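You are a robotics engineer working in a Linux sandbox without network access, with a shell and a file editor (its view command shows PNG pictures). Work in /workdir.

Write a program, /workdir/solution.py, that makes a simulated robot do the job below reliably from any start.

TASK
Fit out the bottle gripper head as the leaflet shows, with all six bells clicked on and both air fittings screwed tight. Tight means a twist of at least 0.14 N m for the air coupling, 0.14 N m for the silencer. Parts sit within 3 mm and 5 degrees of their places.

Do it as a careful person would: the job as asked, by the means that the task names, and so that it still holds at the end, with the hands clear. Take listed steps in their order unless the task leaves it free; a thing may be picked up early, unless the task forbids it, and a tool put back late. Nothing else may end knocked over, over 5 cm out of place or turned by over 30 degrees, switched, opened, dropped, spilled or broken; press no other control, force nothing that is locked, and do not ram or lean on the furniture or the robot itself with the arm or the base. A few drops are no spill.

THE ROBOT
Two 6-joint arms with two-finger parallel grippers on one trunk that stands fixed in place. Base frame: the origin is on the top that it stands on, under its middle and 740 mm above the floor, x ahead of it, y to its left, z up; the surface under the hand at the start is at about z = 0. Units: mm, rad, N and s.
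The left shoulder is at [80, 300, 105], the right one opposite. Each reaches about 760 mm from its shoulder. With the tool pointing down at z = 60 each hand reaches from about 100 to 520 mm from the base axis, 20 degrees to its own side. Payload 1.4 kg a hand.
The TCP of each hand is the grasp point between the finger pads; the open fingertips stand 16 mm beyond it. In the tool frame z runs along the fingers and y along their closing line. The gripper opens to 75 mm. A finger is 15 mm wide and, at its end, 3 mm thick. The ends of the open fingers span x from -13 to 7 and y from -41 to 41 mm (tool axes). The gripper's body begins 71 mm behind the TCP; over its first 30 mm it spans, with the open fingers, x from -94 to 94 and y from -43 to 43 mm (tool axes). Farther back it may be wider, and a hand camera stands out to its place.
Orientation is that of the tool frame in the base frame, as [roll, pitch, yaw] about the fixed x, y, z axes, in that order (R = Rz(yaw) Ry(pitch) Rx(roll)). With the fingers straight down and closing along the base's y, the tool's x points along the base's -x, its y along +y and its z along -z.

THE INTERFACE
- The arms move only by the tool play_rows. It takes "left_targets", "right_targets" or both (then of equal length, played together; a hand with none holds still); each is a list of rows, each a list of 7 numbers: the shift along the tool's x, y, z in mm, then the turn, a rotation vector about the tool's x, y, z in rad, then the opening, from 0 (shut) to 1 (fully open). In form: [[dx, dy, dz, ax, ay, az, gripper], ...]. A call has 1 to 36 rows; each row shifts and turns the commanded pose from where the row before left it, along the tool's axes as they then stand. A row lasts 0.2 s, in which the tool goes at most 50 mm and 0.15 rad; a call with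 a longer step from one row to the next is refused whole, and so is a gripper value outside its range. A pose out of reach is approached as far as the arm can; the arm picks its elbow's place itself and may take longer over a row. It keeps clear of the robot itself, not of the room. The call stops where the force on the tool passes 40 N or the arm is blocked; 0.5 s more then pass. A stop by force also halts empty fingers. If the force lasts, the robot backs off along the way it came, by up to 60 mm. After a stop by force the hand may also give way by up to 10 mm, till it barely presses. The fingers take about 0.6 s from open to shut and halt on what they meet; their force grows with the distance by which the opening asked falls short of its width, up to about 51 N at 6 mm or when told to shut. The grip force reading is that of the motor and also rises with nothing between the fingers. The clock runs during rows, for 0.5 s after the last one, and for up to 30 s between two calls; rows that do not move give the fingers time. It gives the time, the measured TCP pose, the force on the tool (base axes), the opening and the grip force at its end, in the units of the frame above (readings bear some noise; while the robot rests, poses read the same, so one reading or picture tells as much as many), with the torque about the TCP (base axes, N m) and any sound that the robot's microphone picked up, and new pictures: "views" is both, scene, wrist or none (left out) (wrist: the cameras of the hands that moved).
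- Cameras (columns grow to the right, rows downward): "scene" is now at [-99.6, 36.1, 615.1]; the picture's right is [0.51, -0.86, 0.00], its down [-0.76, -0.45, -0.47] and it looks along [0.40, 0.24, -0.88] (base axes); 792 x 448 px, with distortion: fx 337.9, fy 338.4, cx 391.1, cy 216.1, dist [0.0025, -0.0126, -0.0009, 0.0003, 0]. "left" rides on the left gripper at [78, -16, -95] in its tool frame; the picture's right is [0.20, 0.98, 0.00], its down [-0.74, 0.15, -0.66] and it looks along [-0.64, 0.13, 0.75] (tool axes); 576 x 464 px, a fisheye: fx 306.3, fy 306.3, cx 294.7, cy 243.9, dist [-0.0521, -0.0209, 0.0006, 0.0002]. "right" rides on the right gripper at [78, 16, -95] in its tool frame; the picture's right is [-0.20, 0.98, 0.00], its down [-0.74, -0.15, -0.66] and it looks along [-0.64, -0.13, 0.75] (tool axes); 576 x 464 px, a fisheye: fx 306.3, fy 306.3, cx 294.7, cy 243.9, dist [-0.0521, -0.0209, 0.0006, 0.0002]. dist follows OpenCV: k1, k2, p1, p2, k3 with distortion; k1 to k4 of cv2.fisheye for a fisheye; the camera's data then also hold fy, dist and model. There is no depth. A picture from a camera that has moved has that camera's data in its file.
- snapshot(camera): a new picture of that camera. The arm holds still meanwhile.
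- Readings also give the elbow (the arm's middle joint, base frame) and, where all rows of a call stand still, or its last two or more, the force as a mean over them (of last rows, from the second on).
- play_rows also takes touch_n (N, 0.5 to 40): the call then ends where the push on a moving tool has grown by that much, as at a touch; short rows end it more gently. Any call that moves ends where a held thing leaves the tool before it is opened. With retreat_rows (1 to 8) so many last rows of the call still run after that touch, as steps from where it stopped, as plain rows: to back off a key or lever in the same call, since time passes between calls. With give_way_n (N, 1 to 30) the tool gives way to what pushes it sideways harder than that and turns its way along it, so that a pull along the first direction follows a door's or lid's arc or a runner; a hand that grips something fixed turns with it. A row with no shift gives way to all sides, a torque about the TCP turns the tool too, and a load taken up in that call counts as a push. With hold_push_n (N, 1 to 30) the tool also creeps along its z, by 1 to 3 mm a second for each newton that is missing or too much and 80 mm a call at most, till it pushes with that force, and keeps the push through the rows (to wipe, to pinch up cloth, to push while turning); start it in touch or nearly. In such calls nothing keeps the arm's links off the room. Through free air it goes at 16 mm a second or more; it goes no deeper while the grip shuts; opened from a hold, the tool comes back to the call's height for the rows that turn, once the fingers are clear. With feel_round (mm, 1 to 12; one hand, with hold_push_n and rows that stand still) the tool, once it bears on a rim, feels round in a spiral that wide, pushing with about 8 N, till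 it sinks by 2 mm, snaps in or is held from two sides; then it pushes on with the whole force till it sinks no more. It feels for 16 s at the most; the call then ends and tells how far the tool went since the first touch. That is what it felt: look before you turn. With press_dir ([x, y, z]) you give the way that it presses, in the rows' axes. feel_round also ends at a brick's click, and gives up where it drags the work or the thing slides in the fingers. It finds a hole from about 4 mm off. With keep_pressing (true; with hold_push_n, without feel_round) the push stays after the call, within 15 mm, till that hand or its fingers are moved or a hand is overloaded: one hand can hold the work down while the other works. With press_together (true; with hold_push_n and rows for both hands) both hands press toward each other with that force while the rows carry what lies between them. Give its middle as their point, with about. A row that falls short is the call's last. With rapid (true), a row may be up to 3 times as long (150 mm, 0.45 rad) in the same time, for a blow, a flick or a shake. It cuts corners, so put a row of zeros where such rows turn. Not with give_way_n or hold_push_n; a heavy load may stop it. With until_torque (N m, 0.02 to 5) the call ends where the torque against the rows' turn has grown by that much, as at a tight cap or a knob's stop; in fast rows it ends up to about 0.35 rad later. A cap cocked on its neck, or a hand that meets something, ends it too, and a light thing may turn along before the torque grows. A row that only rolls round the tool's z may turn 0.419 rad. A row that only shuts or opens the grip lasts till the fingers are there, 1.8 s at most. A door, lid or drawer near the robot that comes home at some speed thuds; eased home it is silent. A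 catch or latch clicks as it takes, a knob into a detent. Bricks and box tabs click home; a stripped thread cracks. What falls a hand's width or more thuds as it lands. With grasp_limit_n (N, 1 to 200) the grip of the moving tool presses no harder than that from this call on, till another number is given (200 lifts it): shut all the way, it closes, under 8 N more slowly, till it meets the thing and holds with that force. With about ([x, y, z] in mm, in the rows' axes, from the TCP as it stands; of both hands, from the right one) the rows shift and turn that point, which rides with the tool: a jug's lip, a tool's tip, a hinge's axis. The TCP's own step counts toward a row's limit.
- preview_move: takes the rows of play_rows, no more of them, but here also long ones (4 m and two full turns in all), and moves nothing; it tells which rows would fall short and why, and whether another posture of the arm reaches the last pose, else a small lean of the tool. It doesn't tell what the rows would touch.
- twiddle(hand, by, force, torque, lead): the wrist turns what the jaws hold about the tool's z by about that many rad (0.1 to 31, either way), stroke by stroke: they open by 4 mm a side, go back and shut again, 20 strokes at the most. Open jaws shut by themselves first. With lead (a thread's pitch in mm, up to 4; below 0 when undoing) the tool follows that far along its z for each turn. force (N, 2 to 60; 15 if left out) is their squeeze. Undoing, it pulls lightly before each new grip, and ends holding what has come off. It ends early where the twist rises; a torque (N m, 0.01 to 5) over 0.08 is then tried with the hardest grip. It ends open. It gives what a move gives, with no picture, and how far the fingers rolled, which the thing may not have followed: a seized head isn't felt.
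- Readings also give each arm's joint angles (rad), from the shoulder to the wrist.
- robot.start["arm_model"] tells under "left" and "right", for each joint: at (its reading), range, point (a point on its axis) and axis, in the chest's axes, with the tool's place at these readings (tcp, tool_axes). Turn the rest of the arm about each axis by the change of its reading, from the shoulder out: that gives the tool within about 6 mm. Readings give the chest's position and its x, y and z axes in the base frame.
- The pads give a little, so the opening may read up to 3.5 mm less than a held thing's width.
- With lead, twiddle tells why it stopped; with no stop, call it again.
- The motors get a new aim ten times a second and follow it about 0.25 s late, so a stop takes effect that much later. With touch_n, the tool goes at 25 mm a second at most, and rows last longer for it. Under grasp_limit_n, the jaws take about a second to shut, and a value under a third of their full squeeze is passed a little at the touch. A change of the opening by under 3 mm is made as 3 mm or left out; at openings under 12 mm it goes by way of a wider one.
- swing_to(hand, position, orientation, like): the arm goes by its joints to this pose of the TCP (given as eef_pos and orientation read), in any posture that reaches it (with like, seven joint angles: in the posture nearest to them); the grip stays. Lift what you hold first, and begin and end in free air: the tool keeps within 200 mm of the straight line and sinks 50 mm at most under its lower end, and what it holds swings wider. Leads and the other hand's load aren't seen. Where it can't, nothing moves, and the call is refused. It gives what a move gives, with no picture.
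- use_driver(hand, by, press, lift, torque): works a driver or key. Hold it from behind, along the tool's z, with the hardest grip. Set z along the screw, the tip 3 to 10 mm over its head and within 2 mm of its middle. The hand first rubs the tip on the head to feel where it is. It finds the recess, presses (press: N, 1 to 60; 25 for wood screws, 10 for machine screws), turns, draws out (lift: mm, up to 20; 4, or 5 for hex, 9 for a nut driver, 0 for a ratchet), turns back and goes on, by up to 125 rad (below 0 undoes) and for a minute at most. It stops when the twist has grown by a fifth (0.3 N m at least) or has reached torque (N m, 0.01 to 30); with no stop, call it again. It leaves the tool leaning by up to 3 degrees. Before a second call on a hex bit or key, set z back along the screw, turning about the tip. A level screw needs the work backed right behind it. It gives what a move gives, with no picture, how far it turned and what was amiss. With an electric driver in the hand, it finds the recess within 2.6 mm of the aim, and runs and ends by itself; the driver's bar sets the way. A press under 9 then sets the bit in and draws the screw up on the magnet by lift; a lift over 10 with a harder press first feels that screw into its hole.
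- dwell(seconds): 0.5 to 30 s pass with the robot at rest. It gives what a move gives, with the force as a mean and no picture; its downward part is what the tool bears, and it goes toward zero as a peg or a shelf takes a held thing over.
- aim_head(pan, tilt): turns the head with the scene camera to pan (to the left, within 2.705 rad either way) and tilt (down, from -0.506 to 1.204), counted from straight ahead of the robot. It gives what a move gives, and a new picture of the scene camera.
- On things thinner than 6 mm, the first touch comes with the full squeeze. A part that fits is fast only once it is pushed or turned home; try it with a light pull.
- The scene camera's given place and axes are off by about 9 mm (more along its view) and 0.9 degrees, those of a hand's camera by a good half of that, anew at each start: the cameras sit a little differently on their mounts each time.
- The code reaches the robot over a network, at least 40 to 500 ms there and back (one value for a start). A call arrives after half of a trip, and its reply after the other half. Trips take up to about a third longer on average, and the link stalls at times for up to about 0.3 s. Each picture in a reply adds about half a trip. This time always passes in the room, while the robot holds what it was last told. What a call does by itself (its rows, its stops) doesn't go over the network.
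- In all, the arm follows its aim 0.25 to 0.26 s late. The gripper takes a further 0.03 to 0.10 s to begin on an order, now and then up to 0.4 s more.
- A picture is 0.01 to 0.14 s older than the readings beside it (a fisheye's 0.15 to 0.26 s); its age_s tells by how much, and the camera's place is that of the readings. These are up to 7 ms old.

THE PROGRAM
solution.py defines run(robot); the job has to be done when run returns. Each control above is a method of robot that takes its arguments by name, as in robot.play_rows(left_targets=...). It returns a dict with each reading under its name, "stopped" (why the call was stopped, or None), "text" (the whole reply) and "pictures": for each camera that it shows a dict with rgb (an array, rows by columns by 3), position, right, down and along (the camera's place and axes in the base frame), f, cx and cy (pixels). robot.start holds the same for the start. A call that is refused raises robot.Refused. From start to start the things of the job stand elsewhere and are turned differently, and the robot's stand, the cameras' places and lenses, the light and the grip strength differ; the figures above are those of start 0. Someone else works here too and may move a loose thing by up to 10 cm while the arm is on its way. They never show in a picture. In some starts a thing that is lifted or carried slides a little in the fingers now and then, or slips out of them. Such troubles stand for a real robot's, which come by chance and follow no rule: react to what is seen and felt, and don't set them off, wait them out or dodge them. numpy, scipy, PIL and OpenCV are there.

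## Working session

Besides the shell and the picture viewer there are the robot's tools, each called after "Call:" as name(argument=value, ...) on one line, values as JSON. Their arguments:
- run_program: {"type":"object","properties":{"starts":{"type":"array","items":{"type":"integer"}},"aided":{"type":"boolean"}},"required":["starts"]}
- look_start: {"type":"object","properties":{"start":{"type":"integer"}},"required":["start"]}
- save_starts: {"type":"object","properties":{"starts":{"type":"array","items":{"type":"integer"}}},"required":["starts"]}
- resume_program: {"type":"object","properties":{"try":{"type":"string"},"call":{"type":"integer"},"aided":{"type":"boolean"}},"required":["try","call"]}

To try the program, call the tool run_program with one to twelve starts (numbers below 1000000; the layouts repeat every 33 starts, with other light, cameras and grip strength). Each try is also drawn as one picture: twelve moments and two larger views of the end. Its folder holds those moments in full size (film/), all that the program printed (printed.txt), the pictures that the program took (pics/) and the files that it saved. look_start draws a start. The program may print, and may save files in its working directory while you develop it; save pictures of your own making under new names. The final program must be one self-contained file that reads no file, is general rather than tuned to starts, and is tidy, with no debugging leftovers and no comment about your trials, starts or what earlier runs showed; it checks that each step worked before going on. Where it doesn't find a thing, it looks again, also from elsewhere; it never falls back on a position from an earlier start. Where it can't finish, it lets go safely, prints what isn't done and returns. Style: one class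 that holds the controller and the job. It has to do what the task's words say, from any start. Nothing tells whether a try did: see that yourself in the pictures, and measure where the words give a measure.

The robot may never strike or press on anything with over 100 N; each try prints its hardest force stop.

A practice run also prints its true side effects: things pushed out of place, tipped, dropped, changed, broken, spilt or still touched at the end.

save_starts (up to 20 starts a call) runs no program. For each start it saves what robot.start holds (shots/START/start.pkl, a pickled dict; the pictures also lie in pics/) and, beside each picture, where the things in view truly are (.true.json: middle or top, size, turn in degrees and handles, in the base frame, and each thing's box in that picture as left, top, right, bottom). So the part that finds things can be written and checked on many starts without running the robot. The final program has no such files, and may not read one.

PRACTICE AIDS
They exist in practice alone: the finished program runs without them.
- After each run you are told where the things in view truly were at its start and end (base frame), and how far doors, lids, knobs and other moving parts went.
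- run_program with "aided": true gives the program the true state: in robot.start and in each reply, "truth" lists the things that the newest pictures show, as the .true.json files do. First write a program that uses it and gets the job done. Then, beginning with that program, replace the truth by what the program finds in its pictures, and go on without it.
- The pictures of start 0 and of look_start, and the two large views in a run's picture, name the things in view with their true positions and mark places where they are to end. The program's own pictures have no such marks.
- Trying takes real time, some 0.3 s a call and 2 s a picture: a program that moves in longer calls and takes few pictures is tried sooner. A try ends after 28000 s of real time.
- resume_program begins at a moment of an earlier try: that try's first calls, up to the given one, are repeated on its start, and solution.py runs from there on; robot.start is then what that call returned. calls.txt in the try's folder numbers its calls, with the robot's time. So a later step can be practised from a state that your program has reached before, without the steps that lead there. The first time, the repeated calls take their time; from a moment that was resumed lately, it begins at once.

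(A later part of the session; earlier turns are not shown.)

View /workdir/v/a.png

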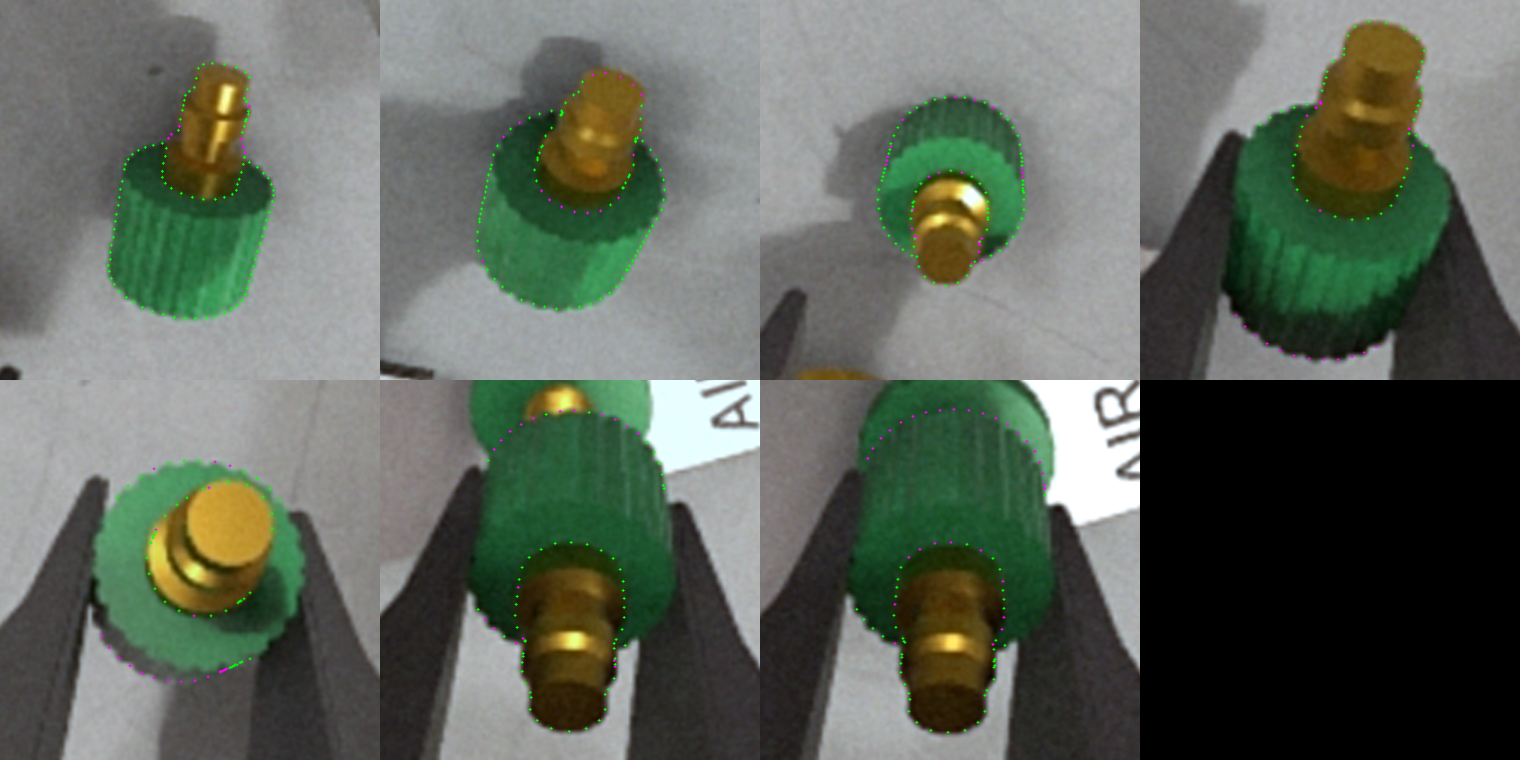

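```bash
cd /workdir; ls; wc -l src/*; cat src/a_head.py src/b_geom.py
```

```text
build.py
cams5.pkl
core.py
crop.py
dev.py
dump.py
e1.py
e2.py
e3.py
fake.py
kin.py
lib0.py
mont.py
off.py
par5.pkl
pics
plates.pkl
q1.py
q2.py
q3.py
q4.py
runs
shots
solution.py
src
start0
t1.py
t2.py
t3.py
t4.py
t5.py
t6.py
t7.py
t8.py
t9.py
tools.py
v
vis0.py
vis1.py
x0.py
x1.py
x2.py
x3.py
x4.py
  101 src/a_head.py
  137 src/b_geom.py
  390 src/c_vision.py
  120 src/d_room.py
  381 src/e_job.py
  175 src/f_job.py
    4 src/z_run.py
 1308 total
"""Fits out the bottle gripper head: six pins, six sleeves, six bells, the air coupling, the silencer.

The arms' readings are some degrees off, so each arm is first calibrated against the head's plate with
its own camera. Parts are then found by colour, measured by fitting their outlines, and steered home
by eye. Lengths are in mm, angles in rad; a pose is a 4 x 4 matrix.
"""
from types import SimpleNamespace as Record

import cv2
import numpy as np
from scipy.spatial.transform import Rotation

# ---------------------------------------------------------------- the robot

SIDE = {"left": 1, "right": -1}
JOINT_LOW = np.array([-2.583, -1.536, 0.035, -1.536, 0.035, -2.059])
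JOINT_HIGH = np.array([3.019, 2.059, 3.054, 1.536, 3.107, 2.059])
FULL_OPENING = 75.0
# A finger from its tip up: tool z, tool x of its swept back edge, thickness.
FINGER = np.array([(15.5, -5.2, 2.7), (5, -14, 4.6), (-4, -22, 6.3), (-13, -30, 8), (-30, -45, 15),
                   (-45, -65, 22), (-55, -88, 25), (-70, -90, 25)])
FINGER_FRONT = 6.0
PAD = 8.0  # tool z of the point between the pads that a part is gripped at
LOOKING, CRUISING = 80.0, 160.0  # heights of the tool for a close look at the table, and on its way
LEEWAY = 0.08
YAWS = np.arange(24) * np.pi / 12
LEANS = np.array([-0.62, -0.2, 0.0, 0.17, 0.35, 0.52, 0.68, 0.82])
PARKED = np.array([-2.0, 0.0, 1.2, 1.4, 1.57, 0.0])
TUCKED = np.array([0.0, -0.3, 1.6, 1.4, 1.57, 0.0])
# Its outline as the hand's camera sees it, from the back edge round the tip: x, y beyond the pad, z.
FINGERTIP = np.array([(-22.17, 0.31, -3.96), (-5.21, 0.1, 14.74), (5.22, 0.25, 15.07), (6.01, 2.74, 15.08),
                      (5.88, 7.79, -12.29), (5.82, 21.51, -45.01)])
# An arm's errors: joint zeros, base shift and tilt, camera shift and tilt, sag of four joints per N m.
ARM_MEAN = np.r_[np.zeros(18), np.radians([0.03, 0.15, 0.2, 0.5])]
ARM_SPREAD = np.r_[np.radians([1.2, 1.2, 1.2, 2.5, 2.5, 2.5]), [12.0, 12.0, 4.0], np.radians([1.0, 1.2, 1.0]),
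                   [3.5] * 3, np.radians([0.4] * 3), np.radians([0.06, 0.12, 0.3, 0.4])]

# The mast and the arms' feet as posts: x, y, radius, top.
STAND = [(0, 0, 38, 600), (0, 0, 62, 30)] + [(60, s * y, r, top) for s in (1, -1) for y, r, top in ((300, 60, 160), (230, 50, 20), (370, 50, 20))]

# ---------------------------------------------------------------- the kit

PLATE_HALF = (74.2, 169.3)
PLATE_TOP = 33.7
RIM_TOP = 57.9
PORT_TOP = 38.6
STUD_TOP = 50.1
SOCKETS = [np.array([x, y, 0.0]) for x in (41.26, -41.26) for y in (82.52, 0.0, -82.52)]
FEET = [(x, y, 20, 18) for x in (86, -86) for y in (117, -117)]
PORTS = {"coupling": np.array([0.0, 146.0, 0.0]), "silencer": np.array([0.0, -146.0, 0.0])}

# An edge is sought in brightness (either way round) or where a colour, or darkness, ends.
BRIGHTNESS, BLUE, RED, YELLOW, GREEN, DARK = range(6)


def solid(colour, tubes=(), rings=(), walls=(), inner=()):
    """A turned body: tubes (r, bore, z0, z1) hide things; rings (r, z) and walls (r0, z0, r1, z1) give
    its outline, and inner rings (r, z) show as brightness edges."""
    return Record(colour=colour, tubes=tubes, rings=rings, walls=walls, inner=inner)


SOCKET = solid(BRIGHTNESS, [(22.5, 20.1, PLATE_TOP, RIM_TOP)], walls=[(22.9, 36, 22.9, 55)],
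               inner=[(22.5, RIM_TOP), (20.1, RIM_TOP), (22.9, PLATE_TOP)])
AIR_HOLE = solid(DARK, rings=[(2.75, 34.0)])
STUD = solid(YELLOW, [(4.9, 0, PORT_TOP, STUD_TOP)], [(4.9, STUD_TOP)], [(4.9, 41, 4.9, 48)])
PORT = {kind: solid(colour, [(15.8, 0, 34.0, PORT_TOP)], [(15.8, 34.0), (16.1, PORT_TOP)])
        for kind, colour in (("coupling", GREEN), ("silencer", DARK))}
SHAPE = {
    "pin": [solid(BLUE, [(18.85, 0, 3.6, 4.2), (6.37, 0, 4.2, 33.5), (5, 0, 33.5, 35.6)],
                  [(18.85, 3.6), (18.85, 4.2), (6.37, 33.5), (5, 35.6)], [(6.37, 7, 6.37, 32)])],
    "sleeve": [solid(RED, [(18.83, 15, 1.5, 4), (18, 15, 4, 30), (18.83, 15.9, 30, 32.6), (18, 15.9, 32.6, 33.9)],
                     [(18.83, 1.5), (18.83, 32.6)], [(18, 6, 18, 28)], [(15.9, 33.9)])],
    "bell": [solid(YELLOW, [(26.5, 24.15, 0.3, 49.25)], [(26.6, 0.3), (26.7, 49.25)],
                   [(26.55, 2, 26.55, 47)], [(24.15, 49.8)])],
    "coupling": [solid(GREEN, [(13.8, 0, 0.5, 21.7)], [(13.8, 0.5), (13.8, 21.7)], [(13.9, 2, 13.9, 20)]),
                 solid(YELLOW, [(6.5, 0, 22, 28), (4.3, 0, 28, 45.5), (5.5, 0, 35, 39)], [(4.3, 45.5)],
                       [(6.5, 23, 6.5, 27), (4.3, 29, 4.3, 34), (5.5, 35.5, 5.5, 38.5), (4.4, 40, 4.4, 44)])],
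    "silencer": [solid(DARK, [(13.8, 0, 0.5, 21.7)], [(13.8, 0.5), (13.8, 21.7)], [(13.9, 2, 13.9, 20)]),
                 solid(RED, [(11, 0, 22, 23), (9.5, 0, 23, 34), (8.1, 0, 34, 47)], [(8.1, 47)], [(11, 24, 8.3, 45)])],
}


# For each kind of part: radius, height; height and radius of its coloured mark; the height it is gripped at
# when standing and when lying; its width there, and the opening and force that hold it; the height of its
# seat, and how far over that it comes clear; its tilt and height when it lies.
PART = {
    "pin": Record(radius=19, height=36, mark=(10, 13), grip=(28, 19), width=12.8, shut=0, squeeze=200,
                  seat=34.0, depth=25, lying=(1.97, 19.0)),
    "sleeve": Record(radius=19, height=34, mark=(17, 20), grip=(29, 17), width=37.5, shut=29, squeeze=200,
                     seat=39.0, depth=32, lying=(1.571, 19.0)),
    "bell": Record(radius=27, height=50, mark=(25, 29), grip=(36, 25), width=53.5, shut=0, squeeze=200,
                   seat=46.2, depth=27, lying=(1.571, 27.0)),
    "coupling": Record(radius=14, height=46, mark=(11, 14), grip=(16, 13), width=28, shut=0, squeeze=200,
                       seat=38.6, depth=12, lying=(1.571, 14.0)),
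    "silencer": Record(radius=14, height=47, mark=(34, 11), grip=(16, 13), width=28, shut=0, squeeze=200,
                       seat=38.6, depth=12, lying=(1.571, 14.0)),
}
LAYERS = ("pin", "sleeve", "bell")
# The leaflet stands behind the plate: half width, length, lean, and its usual place in the plate's frame.
LEAFLET_HALF, LEAFLET_LENGTH, LEAFLET_LEAN, LEAFLET_PLACE = 212.0, 301.0, 0.54, (243.0, 0.0, 0.0)

# ---------------------------------------------------------------- poses and kinematics


def pose(position=(0, 0, 0), turn=(0, 0, 0)):
    """Pose(s) from positions and rotation vectors."""
    position, turn = np.broadcast_arrays(np.asarray(position, float), np.asarray(turn, float))
    T = np.zeros(position.shape[:-1] + (4, 4))
    T[..., :3, :3] = Rotation.from_rotvec(np.array(turn)).as_matrix()
    T[..., :3, 3], T[..., 3, 3] = position, 1
    return T


def hinge(axis, angle, position=(0, 0, 0)):
    """Pose(s) turned about the x, y or z axis (0, 1, 2)."""
    i, j = (axis + 1) % 3, (axis + 2) % 3
    T = np.zeros(np.shape(angle) + (4, 4))
    T[..., i, i] = T[..., j, j] = np.cos(angle)
    T[..., j, i], T[..., i, j] = np.sin(angle), -np.sin(angle)
    T[..., axis, axis], T[..., 3, 3], T[..., :3, 3] = 1, 1, position
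    return T


def inverse(T):
    return np.linalg.inv(T)


def twist(T):
    """Shift and rotation vector of pose(s)."""
    return np.concatenate([T[..., :3, 3], Rotation.from_matrix(T[..., :3, :3]).as_rotvec()], -1)


def untwist(x):
    return pose(x[..., :3], x[..., 3:])


def carry(T, points):
    return np.asarray(points) @ np.swapaxes(T[..., :3, :3], -1, -2) + (T[:3, 3] if T.ndim == 2 else T[:, None, :3, 3])


def unit(v):
    return v / (np.linalg.norm(v, axis=-1, keepdims=True) + 1e-12)


def spread(shift, degrees):
    """Covariance of a twist."""
    return np.diag(np.r_[np.broadcast_to(shift, 3), np.radians(np.broadcast_to(degrees, 3))] ** 2)


def seen_from(T, covariance):
    """The covariance of a twist in the frame T, in the frame that T is given in."""
    R = T[:3, :3]
    A = np.block([[R, np.cross(T[:3, 3], R.T).T], [np.zeros((3, 3)), R]])
    return A @ covariance @ A.T


def above(T, height):
    return pose((0, 0, height)) @ T


def righted(T):
    """The pose with its z axis tipped upright the shortest way."""
    axis = unit(np.cross(T[:3, 2], (0, 0, 1)))
    return pose(T[:3, 3], axis * np.arccos(np.clip(T[2, 2], -1, 1))) @ pose(-T[:3, 3]) @ T


def shoulder(hand):
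    return np.array([60.0, 300.0 * SIDE[hand], 105.0])


def links(hand, q):
    """Frames of shoulder, elbow, wrist pitch, wrist centre and tool for joint angles (..., 6)."""
    s = SIDE[hand]
    upper = hinge(2, -s * q[..., 0], shoulder(hand)) @ hinge(1, q[..., 1], (20, 0, 0))
    fore = upper @ hinge(1, q[..., 2], (0, 0, 264))
    pitch = fore @ hinge(1, q[..., 3], (-60, 0, 245))
    wrist = pitch @ hinge(0, s * (np.pi / 2 - q[..., 4]), (0, 0, 74))
    return upper, fore, pitch, wrist, wrist @ hinge(2, -s * q[..., 5]) @ hinge(2, 0, (44, 0, 166.3))


def joints(hand, T):
    """Joint angles for tool pose(s); NaN beyond the arm's length."""
    s = SIDE[hand]
    w = (T @ [-44, 0, -166.3, 1])[..., :3] - shoulder(hand)
    yaw = np.arctan2(w[..., 1], w[..., 0])
    A = hinge(2, -yaw) @ T
    swing = -np.arcsin(np.clip(A[..., 1, 2], -1, 1))
    pitch = np.arctan2(A[..., 0, 2], A[..., 2, 2]) % (2 * np.pi)
    C = hinge(0, -swing) @ hinge(1, -pitch) @ A
    r = np.hypot(w[..., 0], w[..., 1]) - 20 - 74 * np.sin(pitch)
    z = w[..., 2] - 74 * np.cos(pitch)
    fore = np.hypot(245, 60)
    cosine = (r * r + z * z - 264 ** 2 - fore ** 2) / (2 * 264 * fore)
    bend = np.arccos(np.where(abs(cosine) < 1, cosine, np.nan))
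    lift = np.arctan2(r, z) - np.arctan2(fore * np.sin(bend), 264 + fore * np.cos(bend))
    elbow = bend + np.arctan2(60, 245)
    return np.stack([-s * yaw, lift, elbow, pitch - lift - elbow, np.pi / 2 - s * swing,
                     -s * np.arctan2(C[..., 1, 0], C[..., 0, 0])], -1)


def leeway(q):
    """How far joint angles stay from their limits and from a stretched elbow."""
    room = np.minimum(np.minimum(q - JOINT_LOW, JOINT_HIGH - q).min(-1), (q[..., 2] - 0.3) / 2)
    return np.nan_to_num(room, nan=-1.0)


def sagging(hand, q, errors):
    """True less read joint angles: zero errors and the sag under the arm's own weight."""
    upper, fore, pitch, wrist, tool = links(hand, q)
    at = [T[..., :3, 3] for T in (upper, fore, pitch, wrist)]
    axes = [upper[..., :3, 1]] * 3 + [-SIDE[hand] * wrist[..., :3, 0]]
    centres = [(at[0] + at[1]) / 2, (at[1] + at[2]) / 2, 0.3 * at[2] + 0.7 * at[3], at[3] + 54 * tool[..., :3, 2]]
    weights = [12.7, 9.8, 4.4, 9.8]
    offset = np.zeros(np.shape(q)) + errors[:6]
    for j in range(4):
        lever = sum(w * (c - at[j]) for w, c in zip(weights[j:], centres[j:])) / 1000
        offset[..., j + 1] += errors[18 + j] * (lever[..., 0] * axes[j][..., 1] - lever[..., 1] * axes[j][..., 0])
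    return offset


def footing(hand, errors):
    """How the arm's base truly stands."""
    return pose(shoulder(hand) + errors[6:9], errors[9:12]) @ pose(-shoulder(hand))


def true_tool(hand, q, errors):
    return footing(hand, errors) @ links(hand, q + sagging(hand, q, errors))[-1]


def camera_mount(hand, errors):
    s = SIDE[hand]
    down, along = unit(np.array([-0.7385, 0.1528 * s, -0.6567])), unit(np.array([-0.643, 0.1333 * s, 0.7542]))
    right = unit(np.cross(down, along))
    T = pose(np.array([78, -16 * s, -95]) + errors[12:15], errors[15:18])
    T[:3, :3] = T[:3, :3] @ np.column_stack([right, np.cross(along, right), along])
    return T
```

```bash
cd /workdir; cat src/c_vision.py
```

```text
# ---------------------------------------------------------------- pictures


def develop(picture):
    """A picture with its lens, white-balanced and split into the channels that edges are sought in."""
    rgb = picture["rgb"].astype(np.float32)
    view = Record(focal=np.array([picture["f"], picture.get("fy", picture["f"])]), fields={},
                  centre=np.array([picture["cx"], picture["cy"]]), dist=np.array(picture["dist"], float),
                  fisheye=picture["model"] == "fisheye", pose=pose(picture["position"]))
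    u, _, vt = np.linalg.svd(np.column_stack([picture["right"], picture["down"], picture["along"]]))
    view.pose[:3, :3] = u @ vt
    rows, columns = np.indices(rgb.shape[:2])
    view.lit = np.zeros(rgb.shape[:2], bool)
    view.lit[3:-3, 3:-3] = True
    if view.fisheye:
        view.lit &= np.hypot(columns - view.centre[0], rows - view.centre[1]) < 0.98 * view.focal[0]
    sample = rgb[view.lit][::7]
    sample = sample[(sample.min(1) > 50) & (sample.max(1) < 245)]
    view.rgb = rgb / np.median(sample / sample.mean(1, keepdims=True), 0) * (150 / np.median(sample))
    r, g, b = cv2.split(cv2.GaussianBlur(view.rgb, (0, 0), 0.6))
    grey = (r + g + b) / 3
    view.channels = [grey, b - (r + g) / 2, r - (g + b) / 2, (r + g) / 2 - b, g - (r + b) / 2, -grey]
    view.free = view.lit.copy()
    return view


def project(view, P):
    """Pixels of points in the camera's frame."""
    k = view.dist
    if view.fisheye:
        r = np.hypot(P[..., 0], P[..., 1]) + 1e-9
        t = np.minimum(np.arctan2(r, P[..., 2]), 1.35)
        scale = t * (1 + t ** 2 * (k[0] + t ** 2 * (k[1] + t ** 2 * (k[2] + t ** 2 * k[3])))) / r
        return P[..., :2] * scale[..., None] * view.focal + view.centre
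    z = np.maximum(P[..., 2], 1e-3)
    x, y = np.clip(P[..., 0] / z, -1.7, 1.7), np.clip(P[..., 1] / z, -1.2, 1.2)
    r2 = x * x + y * y
    d = 1 + r2 * (k[0] + r2 * (k[1] + r2 * k[4]))
    return np.stack([x * d + 2 * k[2] * x * y + k[3] * (r2 + 2 * x * x),
                     y * d + k[2] * (r2 + 2 * y * y) + 2 * k[3] * x * y], -1) * view.focal + view.centre


def pixels(view, points):
    """Pixels of points in the base frame."""
    return project(view, carry(inverse(view.pose), points))


def ground(view, uv, z):
    """The points at height z that pixels show; NaN for those above the horizon."""
    K = np.array([[view.focal[0], 0, view.centre[0]], [0, view.focal[1], view.centre[1]], [0, 0, 1]])
    undistort = cv2.fisheye.undistortPoints if view.fisheye else cv2.undistortPoints
    flat = undistort(np.array(uv, float).reshape(-1, 1, 2), K, view.dist).reshape(-1, 2)
    rays = np.column_stack([flat, np.ones(len(flat))]) @ view.pose[:3, :3].T
    eye = view.pose[:3, 3]
    return eye + rays * ((z - eye[2]) / np.where(rays[:, 2] < -0.05, rays[:, 2], np.nan))[:, None]


def lookup(mask, uv):
    """A mask's values at pixels; False outside the picture."""
    i = np.rint(np.nan_to_num(uv, nan=-1)).astype(int)
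    inside = (i >= 0).all(-1) & (i < mask.shape[::-1]).all(-1)
    return inside & mask[i[..., 1] * inside, i[..., 0] * inside]


def cover(mask, uv, border=0):
    """Clears the convex hull of some pixels in a mask."""
    hull = cv2.convexHull(np.rint(uv).astype(np.int32))
    cv2.fillConvexPoly(mask.view(np.uint8), hull, 0)
    if border:
        cv2.polylines(mask.view(np.uint8), [hull], True, 0, 2 * border)


def colour_masks(view):
    hue, saturation, value = cv2.split(cv2.cvtColor(cv2.GaussianBlur(view.rgb, (0, 0), 0.7) / 255, cv2.COLOR_RGB2HSV))
    vivid = view.free & (value * saturation > 0.07)
    return {"pin": vivid & (hue > 205) & (hue < 240) & (saturation > 0.5),
            "sleeve": vivid & ((hue < 17) | (hue > 350)) & (saturation > 0.55),
            "bell": vivid & (hue > 35) & (hue < 60) & (saturation > 0.6),
            "coupling": vivid & (hue > 110) & (hue < 170) & (saturation > 0.4),
            "silencer": vivid & (hue > 18) & (hue < 35) & (saturation > 0.4)}


def blobs(mask, least):
    """Centre and area of a mask's patches."""
    count, _, stats, centres = cv2.connectedComponentsWithStats(mask.astype(np.uint8))
    return [(centres[i], stats[i, 4]) for i in range(1, count) if stats[i, 4] >= least]


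# ---------------------------------------------------------------- fitting outlines


def crossed(points, eye, tubes, beyond=False):
    """Which tubes (x, y, r, bore, z0, z1) lie on each point's line of sight, in front or also beyond."""
    (px, py, pz), (dx, dy, dz) = points.T[..., None], (eye - points).T[..., None]
    dz = np.where(abs(dz) < 1e-6, 1e-6, dz)
    ta, tb = (tubes[:, 4] + 0.15 - pz) / dz, (tubes[:, 5] - 0.15 - pz) / dz
    t0, t1 = np.maximum(np.minimum(ta, tb), -3 if beyond else 0), np.minimum(np.maximum(ta, tb), 1)
    ox, oy = px - tubes[:, 0], py - tubes[:, 1]
    nearest = np.clip(-(ox * dx + oy * dy) / (dx * dx + dy * dy + 1e-9), t0, np.maximum(t0, t1))
    least, first, last = (np.hypot(ox + t * dx, oy + t * dy) for t in (nearest, t0, t1))
    return (t1 > t0) & (least < tubes[:, 2] - 0.15) & (beyond | (np.maximum(first, last) > tubes[:, 3] + 0.15))


def line_edges(a, b, outward, colour, step):
    """Edge points along a line, as rows of: point, tangent, outward direction, colour."""
    a, b = np.array(a, float), np.array(b, float)
    count = int(np.linalg.norm(b - a) / step) + 1
    t = (np.arange(count)[:, None] + 0.5) / count
    return np.column_stack([a + t * (b - a), np.tile([*unit(b - a), *outward, colour], (count, 1))])


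def outline(bodies, eye, step=3.0, lines=(), screens=()):
    """The edge points of upright (solid, place) pairs that show from eye; screens only hide things."""
    rows = [line_edges(a, b, (0, 0, 1), BRIGHTNESS, 2 * step) for a, b in lines]
    for body, place in bodies:
        for colour, rings in ((body.colour, body.rings), (BRIGHTNESS, body.inner)):
            for r, z in rings:
                a = np.linspace(0, 2 * np.pi, max(10, int(2 * np.pi * r / step)), endpoint=False)
                out = np.column_stack([np.cos(a), np.sin(a), 0 * a])
                rows.append(np.column_stack([place + r * out + [0, 0, z], np.cross([0, 0, 1], out), out, 0 * a + colour]))
        e = eye - place
        for r0, z0, r1, z1 in body.walls:
            cosine = (r0 + (r1 - r0) / (z1 - z0) * (e[2] - z0)) / (np.hypot(e[0], e[1]) + 1e-9)
            for sign in (1, -1) if abs(cosine) < 0.9 else ():
                a = np.arctan2(e[1], e[0]) + sign * np.arccos(cosine)
                out = np.array([np.cos(a), np.sin(a), 0])
                rows.append(line_edges(place + r0 * out + [0, 0, z0], place + r1 * out + [0, 0, z1], out, body.colour, step))
    tubes = np.array([(p[0], p[1], r, bore, z0 + p[2], z1 + p[2], body.colour)
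                      for body, p in [*bodies, *screens] for r, bore, z0, z1 in body.tubes])
    edges = np.vstack(rows)
    edges = edges[~crossed(edges[:, :3], eye, tubes).any(1)]
    same = (tubes[:, 6] == edges[:, 9:]) & (edges[:, 9:] != BRIGHTNESS)
    return edges[~(crossed(edges[:, :3], eye, tubes, True) & same).any(1)]


def part_model(kind, squash=1.0):
    """A part's edge points as a function of the eye's place; a soft one may be squashed along its y."""
    scale = np.array([1, squash, 1])
    return lambda eye: outline([(body, np.zeros(3)) for body in SHAPE[kind]], eye / scale, 2.0) * [*scale, *scale, 1, 1, 1, 1]


def finger_model(width):
    """The outline of the fingertips, in the tool's frame."""
    rows = []
    for s in (1, -1):
        back, heel, tip, corner, knee, root = (FINGERTIP + [0, width / 2, 0]) * [1, s, 1]
        rows += [line_edges(a, b, outward, DARK, step) for a, b, outward, step in (
            (back, heel, (0, -s, 0.3), 1.6), (heel, tip, (0, -s, 0.3), 1.3), (tip, corner, (0, 0, 1), 0.45),
            (corner, knee, (0, s, 0), 1.4), (knee, root, (0, s, 0), 3.0))]
    return lambda eye: np.vstack(rows)


def imaged(view, model, T):
    """A model's edge points at pose T in the camera: pixels, normals, colours, pixels per twist."""
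    edges = model(inverse(T)[:3, 3])
    P = carry(T, edges[:, :3])
    uv = project(view, P)
    shown = lookup(view.free, uv) & (P[:, 2] > 10)
    edges, P, uv = edges[shown], P[shown], uv[shown]
    D = np.stack([project(view, P + 0.01 * axis) - uv for axis in T[:3, :3].T], -1) / 0.01
    tangent = np.einsum("nij,nj->ni", D, edges[:, 3:6])
    normal = unit(tangent[:, ::-1] * [1, -1])
    normal[np.einsum("ni,nij,nj->n", normal, D, edges[:, 6:9]) < 0] *= -1
    return uv, normal, edges[:, 9].astype(int), np.concatenate([D, np.cross(edges[:, None, :3], D)], -1)


def nearest_edges(view, uv, normal, colour, reach):
    """Distance along each normal to the likeliest edge within reach, and that edge's strength."""
    steps = np.arange(-reach - 1, reach + 1.01, 0.5)
    grid = (uv[:, None] + normal[:, None] * steps[:, None]).astype(np.float32)
    profile = np.zeros(grid.shape[:2], np.float32)
    for c in np.unique(colour):
        profile[colour == c] = cv2.remap(view.channels[c], grid[colour == c], None, cv2.INTER_CUBIC,
                                         borderMode=cv2.BORDER_REPLICATE)
    fall = profile[:, :-2] - profile[:, 2:]
    fall[colour == BRIGHTNESS] = abs(fall[colour == BRIGHTNESS])
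    a, b, c, steps = fall[:, :-2], fall[:, 1:-1], fall[:, 2:], steps[2:-2]
    merit = ((b >= a) & (b > c) & (b > 2.5)) * np.sqrt(abs(b)) * np.exp(-0.7 * (steps / reach) ** 2)
    best = np.arange(len(uv)), merit.argmax(1)
    a, b, c = a[best], b[best], c[best]
    found = merit[best] > 0
    return (steps[best[1]] + 0.25 * (a - c) / np.minimum(a - 2 * b + c, -1e-6)) * found, b * found


def refine(view, model, guess, covariance, start=None, reaches=(4, 2.5, 1.5, 1.5)):
    """Pulls a model's pose in the camera onto the edges nearby, held back by the guess's covariance."""
    T, stiffness = guess if start is None else start, inverse(covariance)
    for reach in reaches:
        uv, normal, colour, J = imaged(view, model, T)
        if len(uv) < 12:
            return None
        gap, strength = nearest_edges(view, uv, normal, colour, reach)
        J = np.einsum("ni,nij->nj", normal, J)
        back, x = twist(inverse(T) @ guess), np.zeros(6)
        for share in (1, 0.6, 0.4, 0.3):
            weight = np.minimum(strength / 12, 1) / (1 + ((gap - J @ x) / max(0.5, reach * share)) ** 2) ** 2
            information = J.T @ (J * weight[:, None])
            x = np.linalg.solve(information + stiffness, J.T @ (weight * gap) + stiffness @ back)
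        T = T @ untwist(x)
    hits = (strength > 4) & (abs(gap - J @ x) < 0.8)
    off = twist(inverse(guess) @ T)
    return Record(pose=T, information=information, pull=stiffness @ off, surprise=np.sqrt(off @ stiffness @ off),
                  score=hits.mean(), count=len(uv), uv=uv, hits=hits)


def edge_field(view, colour, blur):
    """Blurred edge directions of a channel as complex numbers; doubled in angle for brightness."""
    if (colour, blur) not in view.fields:
        gx, gy = (cv2.Sobel(view.channels[colour], -1, *order) / -8 for order in ((1, 0), (0, 1)))
        size = np.hypot(gx, gy) + 1e-6
        field = ((gx + 1j * gy) / size) ** (2 if colour == BRIGHTNESS else 1) * size ** 2 / (size ** 2 + 25) * view.lit
        view.fields[colour, blur] = (cv2.GaussianBlur(field.real, (0, 0), blur)
                                     + 1j * cv2.GaussianBlur(field.imag, (0, 0), blur)) * np.hypot(1, blur / 1.5)
    return view.fields[colour, blur]


def agreement(view, uv, normal, colour, blur):
    """How well sets of edge points (sets, points, 2) lie on edges that run their way."""
    rows, columns = view.lit.shape
    index = np.clip(uv[..., 1] + 0.5, 0, rows - 1).astype(int) * columns + np.clip(uv[..., 0] + 0.5, 0, columns - 1).astype(int)
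    total = np.zeros(len(uv))
    for c in np.unique(colour):
        own = colour == c
        turn = (normal[own] @ [1, -1j]) ** (2 if c == BRIGHTNESS else 1)
        total += (edge_field(view, c, blur).ravel()[index[:, own]] @ turn.astype(np.complex64)).real
    return total / len(colour)


def locate(view, model, guess, covariance):
    """Finds a model's pose in the camera anywhere within the guess's covariance."""
    uv, normal, colour, J = imaged(view, model, guess)
    if len(uv) < 12:
        return None
    random = np.random.default_rng(0)
    few = random.permutation(len(uv))[:260]
    uv, normal, colour = uv[few], normal[few], colour[few]
    root = np.linalg.cholesky(covariance)
    _, sizes, axes = np.linalg.svd((J[few] @ root).reshape(-1, 6) / np.sqrt(len(few)), full_matrices=False)
    basis = root @ axes.T
    shifts = (J[few] @ basis).reshape(-1, 6).T.astype(np.float32)
    tries = random.normal(size=(int(np.clip(np.prod(1 + sizes / 1.2) * 30, 200, 16000)), 6)) * np.where(sizes > 1.5, 1.3, 0.3)
    for blur, keep in ((3.5, 40), (2.5, 30), (1.5, 20), (1.0, 12)):
        merit = np.concatenate([agreement(view, uv + (batch @ shifts).reshape(len(batch), -1, 2), normal, colour, blur)
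                                for batch in np.array_split(tries, len(tries) // 2000 + 1)])
        merit -= 0.003 * (tries ** 2).sum(1)
        leaders = []
        for x in tries[np.argsort(-merit)[:600]]:
            if len(leaders) < keep and (not leaders or np.linalg.norm((leaders - x) * sizes, axis=1).min() > blur):
                leaders.append(x)
        jitter = random.normal(size=(60, 1, 6)) * np.minimum(0.45 * blur / (sizes + 1e-6), 0.6)
        tries = np.vstack([leaders, (leaders + jitter).reshape(-1, 6)])
    fits = [refine(view, model, guess, covariance, guess @ untwist(basis @ x)) for x in leaders[:3 if sizes[0] > 4 else 1]]
    return max(filter(None, fits), key=lambda fit: fit.score - 0.002 * fit.surprise ** 2, default=None)


def plate_model(stages=(0,) * 6, fitted=(), step=3.5):
    """The plate's edges when each socket holds so many of pin, sleeve and bell."""
    bodies, screens = [], []
    for place, stage in zip(SOCKETS, stages):
        parts = [(SHAPE[kind][0], place + [0, 0, PART[kind].seat]) for kind in LAYERS[:stage]]
        bodies += [(SOCKET, place)] + [(AIR_HOLE, place + [0, -11, 0])] * (stage == 0) + parts[2:]
        screens += parts[:2]
    for kind, place in PORTS.items():
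        bodies += [(PORT[kind], place)] + [(STUD, place)] * (kind not in fitted)
        screens += [(body, place + [0, 0, PORT_TOP]) for body in SHAPE[kind] if kind in fitted]
    corners = [(a * PLATE_HALF[0], b * PLATE_HALF[1], PLATE_TOP) for a, b in ((1, 1), (1, -1), (-1, -1), (-1, 1))]
    return lambda eye: outline(bodies, eye, step, list(zip(corners, corners[1:] + corners[:1])), screens)


def find_plate(view):
    """The plate in a scene picture: tries every turn about each green patch."""
    model, to_camera, trials = plate_model(), inverse(view.pose), []
    nudges = np.array([(u, v) for u in range(-4, 5, 2) for v in range(-4, 5, 2)])[:, None]
    for centre, _ in blobs(colour_masks(view)["coupling"], 25):
        port = ground(view, centre, PORT_TOP)[0] * [1, 1, 0]
        if not np.linalg.norm(port) < 800:
            continue
        for yaw in np.radians(np.arange(-90, 91, 2.0)):
            T = to_camera @ hinge(2, yaw, port) @ pose(-PORTS["coupling"])
            uv, normal, colour, _ = imaged(view, model, T)
            if len(uv) > 300:
                trials.append((agreement(view, uv + nudges, normal, colour, 1.5).max(), T))
    trials.sort(key=lambda trial: -trial[0])
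    fits = [locate(view, model, T, spread([7, 7, 7], [0.7, 0.7, 1.5])) for _, T in trials[:3]]
    return max(filter(None, fits), key=lambda fit: fit.score, default=None)


def leaflet_corners():
    return carry(hinge(1, LEAFLET_LEAN), [(0, y * LEAFLET_HALF, z * LEAFLET_LENGTH) for y, z in ((1, 1), (-1, 1), (-1, 0), (1, 0))])


def find_leaflet(view, plate):
    corners = leaflet_corners()
    edges = np.vstack([line_edges(corners[k], corners[k - 1], (0, 0, 1), BRIGHTNESS, 5) for k in range(4)])
    return locate(view, lambda eye: edges, inverse(view.pose) @ plate @ pose(LEAFLET_PLACE), spread([25, 45, 1.5], [0.3, 1, 5]))


# ---------------------------------------------------------------- loose parts


def hoops(kind, inset=0.0):
    """For each tube of a part, the points round its two ends."""
    a = np.arange(12) * np.pi / 6
    return [np.vstack([np.column_stack([(r - inset) * np.cos(a), (r - inset) * np.sin(a), 0 * a + z]) for z in (z0, z1)])
            for body in SHAPE[kind] for r, _, z0, z1 in body.tubes]


def cover_part(mask, view, kind, T, border=2):
    for points in hoops(kind):
        cover(mask, pixels(view, carry(T, points)), border)


def cover_gripper(view, tool, width):
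    """Takes the fingers and their housing out of a hand camera's picture."""
    for s in (1, -1):
        slices = [[(x, s * (width / 2 + y), z) for x, y in ((back, 0), (FINGER_FRONT, 0), (FINGER_FRONT, thickness))]
                  for z, back, thickness in FINGER]
        for lower, upper in zip(slices, slices[1:]):
            cover(view.free, pixels(view, carry(tool, lower + upper)), 2)
    housing = [(x, y, z) for x in (-94, 12) for y in (-48, 48) for z in (-58, -100)]
    cover(view.free, pixels(view, carry(tool, housing)), 2)


def cover_balls(view, balls):
    P = carry(inverse(view.pose), balls[:, :3])
    for centre, uv, r in zip(P, project(view, P), balls[:, 3]):
        if centre[2] > r:
            cv2.circle(view.free.view(np.uint8), uv.astype(int).tolist(), int(view.focal[0] * r / centre[2]), 0, -1)


def tilt(T):
    return np.arccos(np.clip(T[..., 2, 2], -1, 1))


def on_table(T, slack):
    """Covariance of a part's pose when it rests on the table, so many mm from where it is thought to be."""
    return seen_from(inverse(T) @ pose(T[:3, 3]), spread([slack, slack, 1.5], [0.5, 0.5, 10]))


def blocked(room, points, eye):
    """Which points the plate or a post hides from the eye."""
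    tubes = np.insert(room.posts, [3, 3], 0, 1)
    start, end = carry(inverse(room.plate), points), carry(inverse(room.plate), eye)
    corners = np.array([(-PLATE_HALF[0], -PLATE_HALF[1], 0), (*PLATE_HALF, PLATE_TOP)])[:, None]
    t = (corners - start) / (end - start + 1e-9)
    return crossed(points, eye, tubes).any(1) | (np.maximum(t.min(0).max(1), 0) < np.minimum(t.max(0).min(1), 1))


def fit_part(view, kind, T, covariance, room=None, squash=1.0):
    """A part's fit with its pose in the base frame, or None where too little of its outline shows."""
    whole = part_model(kind, squash)

    def model(eye):
        edges = whole(eye)
        return edges[~blocked(room, carry(T, edges[:, :3]), view.pose[:3, 3])] if room else edges

    fit = locate(view, model, inverse(view.pose) @ T, covariance)
    if fit is None or fit.count < 0.4 * len(whole(inverse(fit.pose)[:3, 3])):
        return None
    fit.pose = view.pose @ fit.pose
    return fit


def identify(view, kind, centre, slack, room):
    """The best fit of a part to a coloured patch: standing, or else lying."""
    facts, model, to_camera = PART[kind], part_model(kind), inverse(view.pose)

    def over_patch(T):
        mark = carry(T, (0, 0, facts.mark[0]))
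        return pose(ground(view, centre, mark[2])[0] - mark) @ T

    upright = fit_part(view, kind, over_patch(np.eye(4)), on_table(np.eye(4), slack), room)
    if upright and upright.score > 0.8 and kind in LAYERS:
        return upright
    nudges = np.array([(u, v) for u in range(-6, 7, 2) for v in range(-6, 7, 2)])[:, None]
    guesses = [hinge(2, yaw) @ hinge(1, facts.lying[0], (0, 0, facts.lying[1])) for yaw in np.arange(16) * np.pi / 8]
    trials = []
    for T in map(over_patch, guesses):
        uv, normal, colour, _ = imaged(view, model, to_camera @ T)
        if len(uv) > 20:
            trials.append((agreement(view, uv + nudges, normal, colour, 2.5).max(), T))
    trials.sort(key=lambda trial: -trial[0])
    fits = [upright] + [fit_part(view, kind, T, on_table(T, slack), room) for _, T in trials[:2]]
    return max(filter(None, fits), key=lambda fit: fit.score + 0.1 * (fit is upright and kind in LAYERS), default=None)


def middle(thing):
    return carry(thing.pose, (0, 0, PART[thing.kind].height / 2))
```

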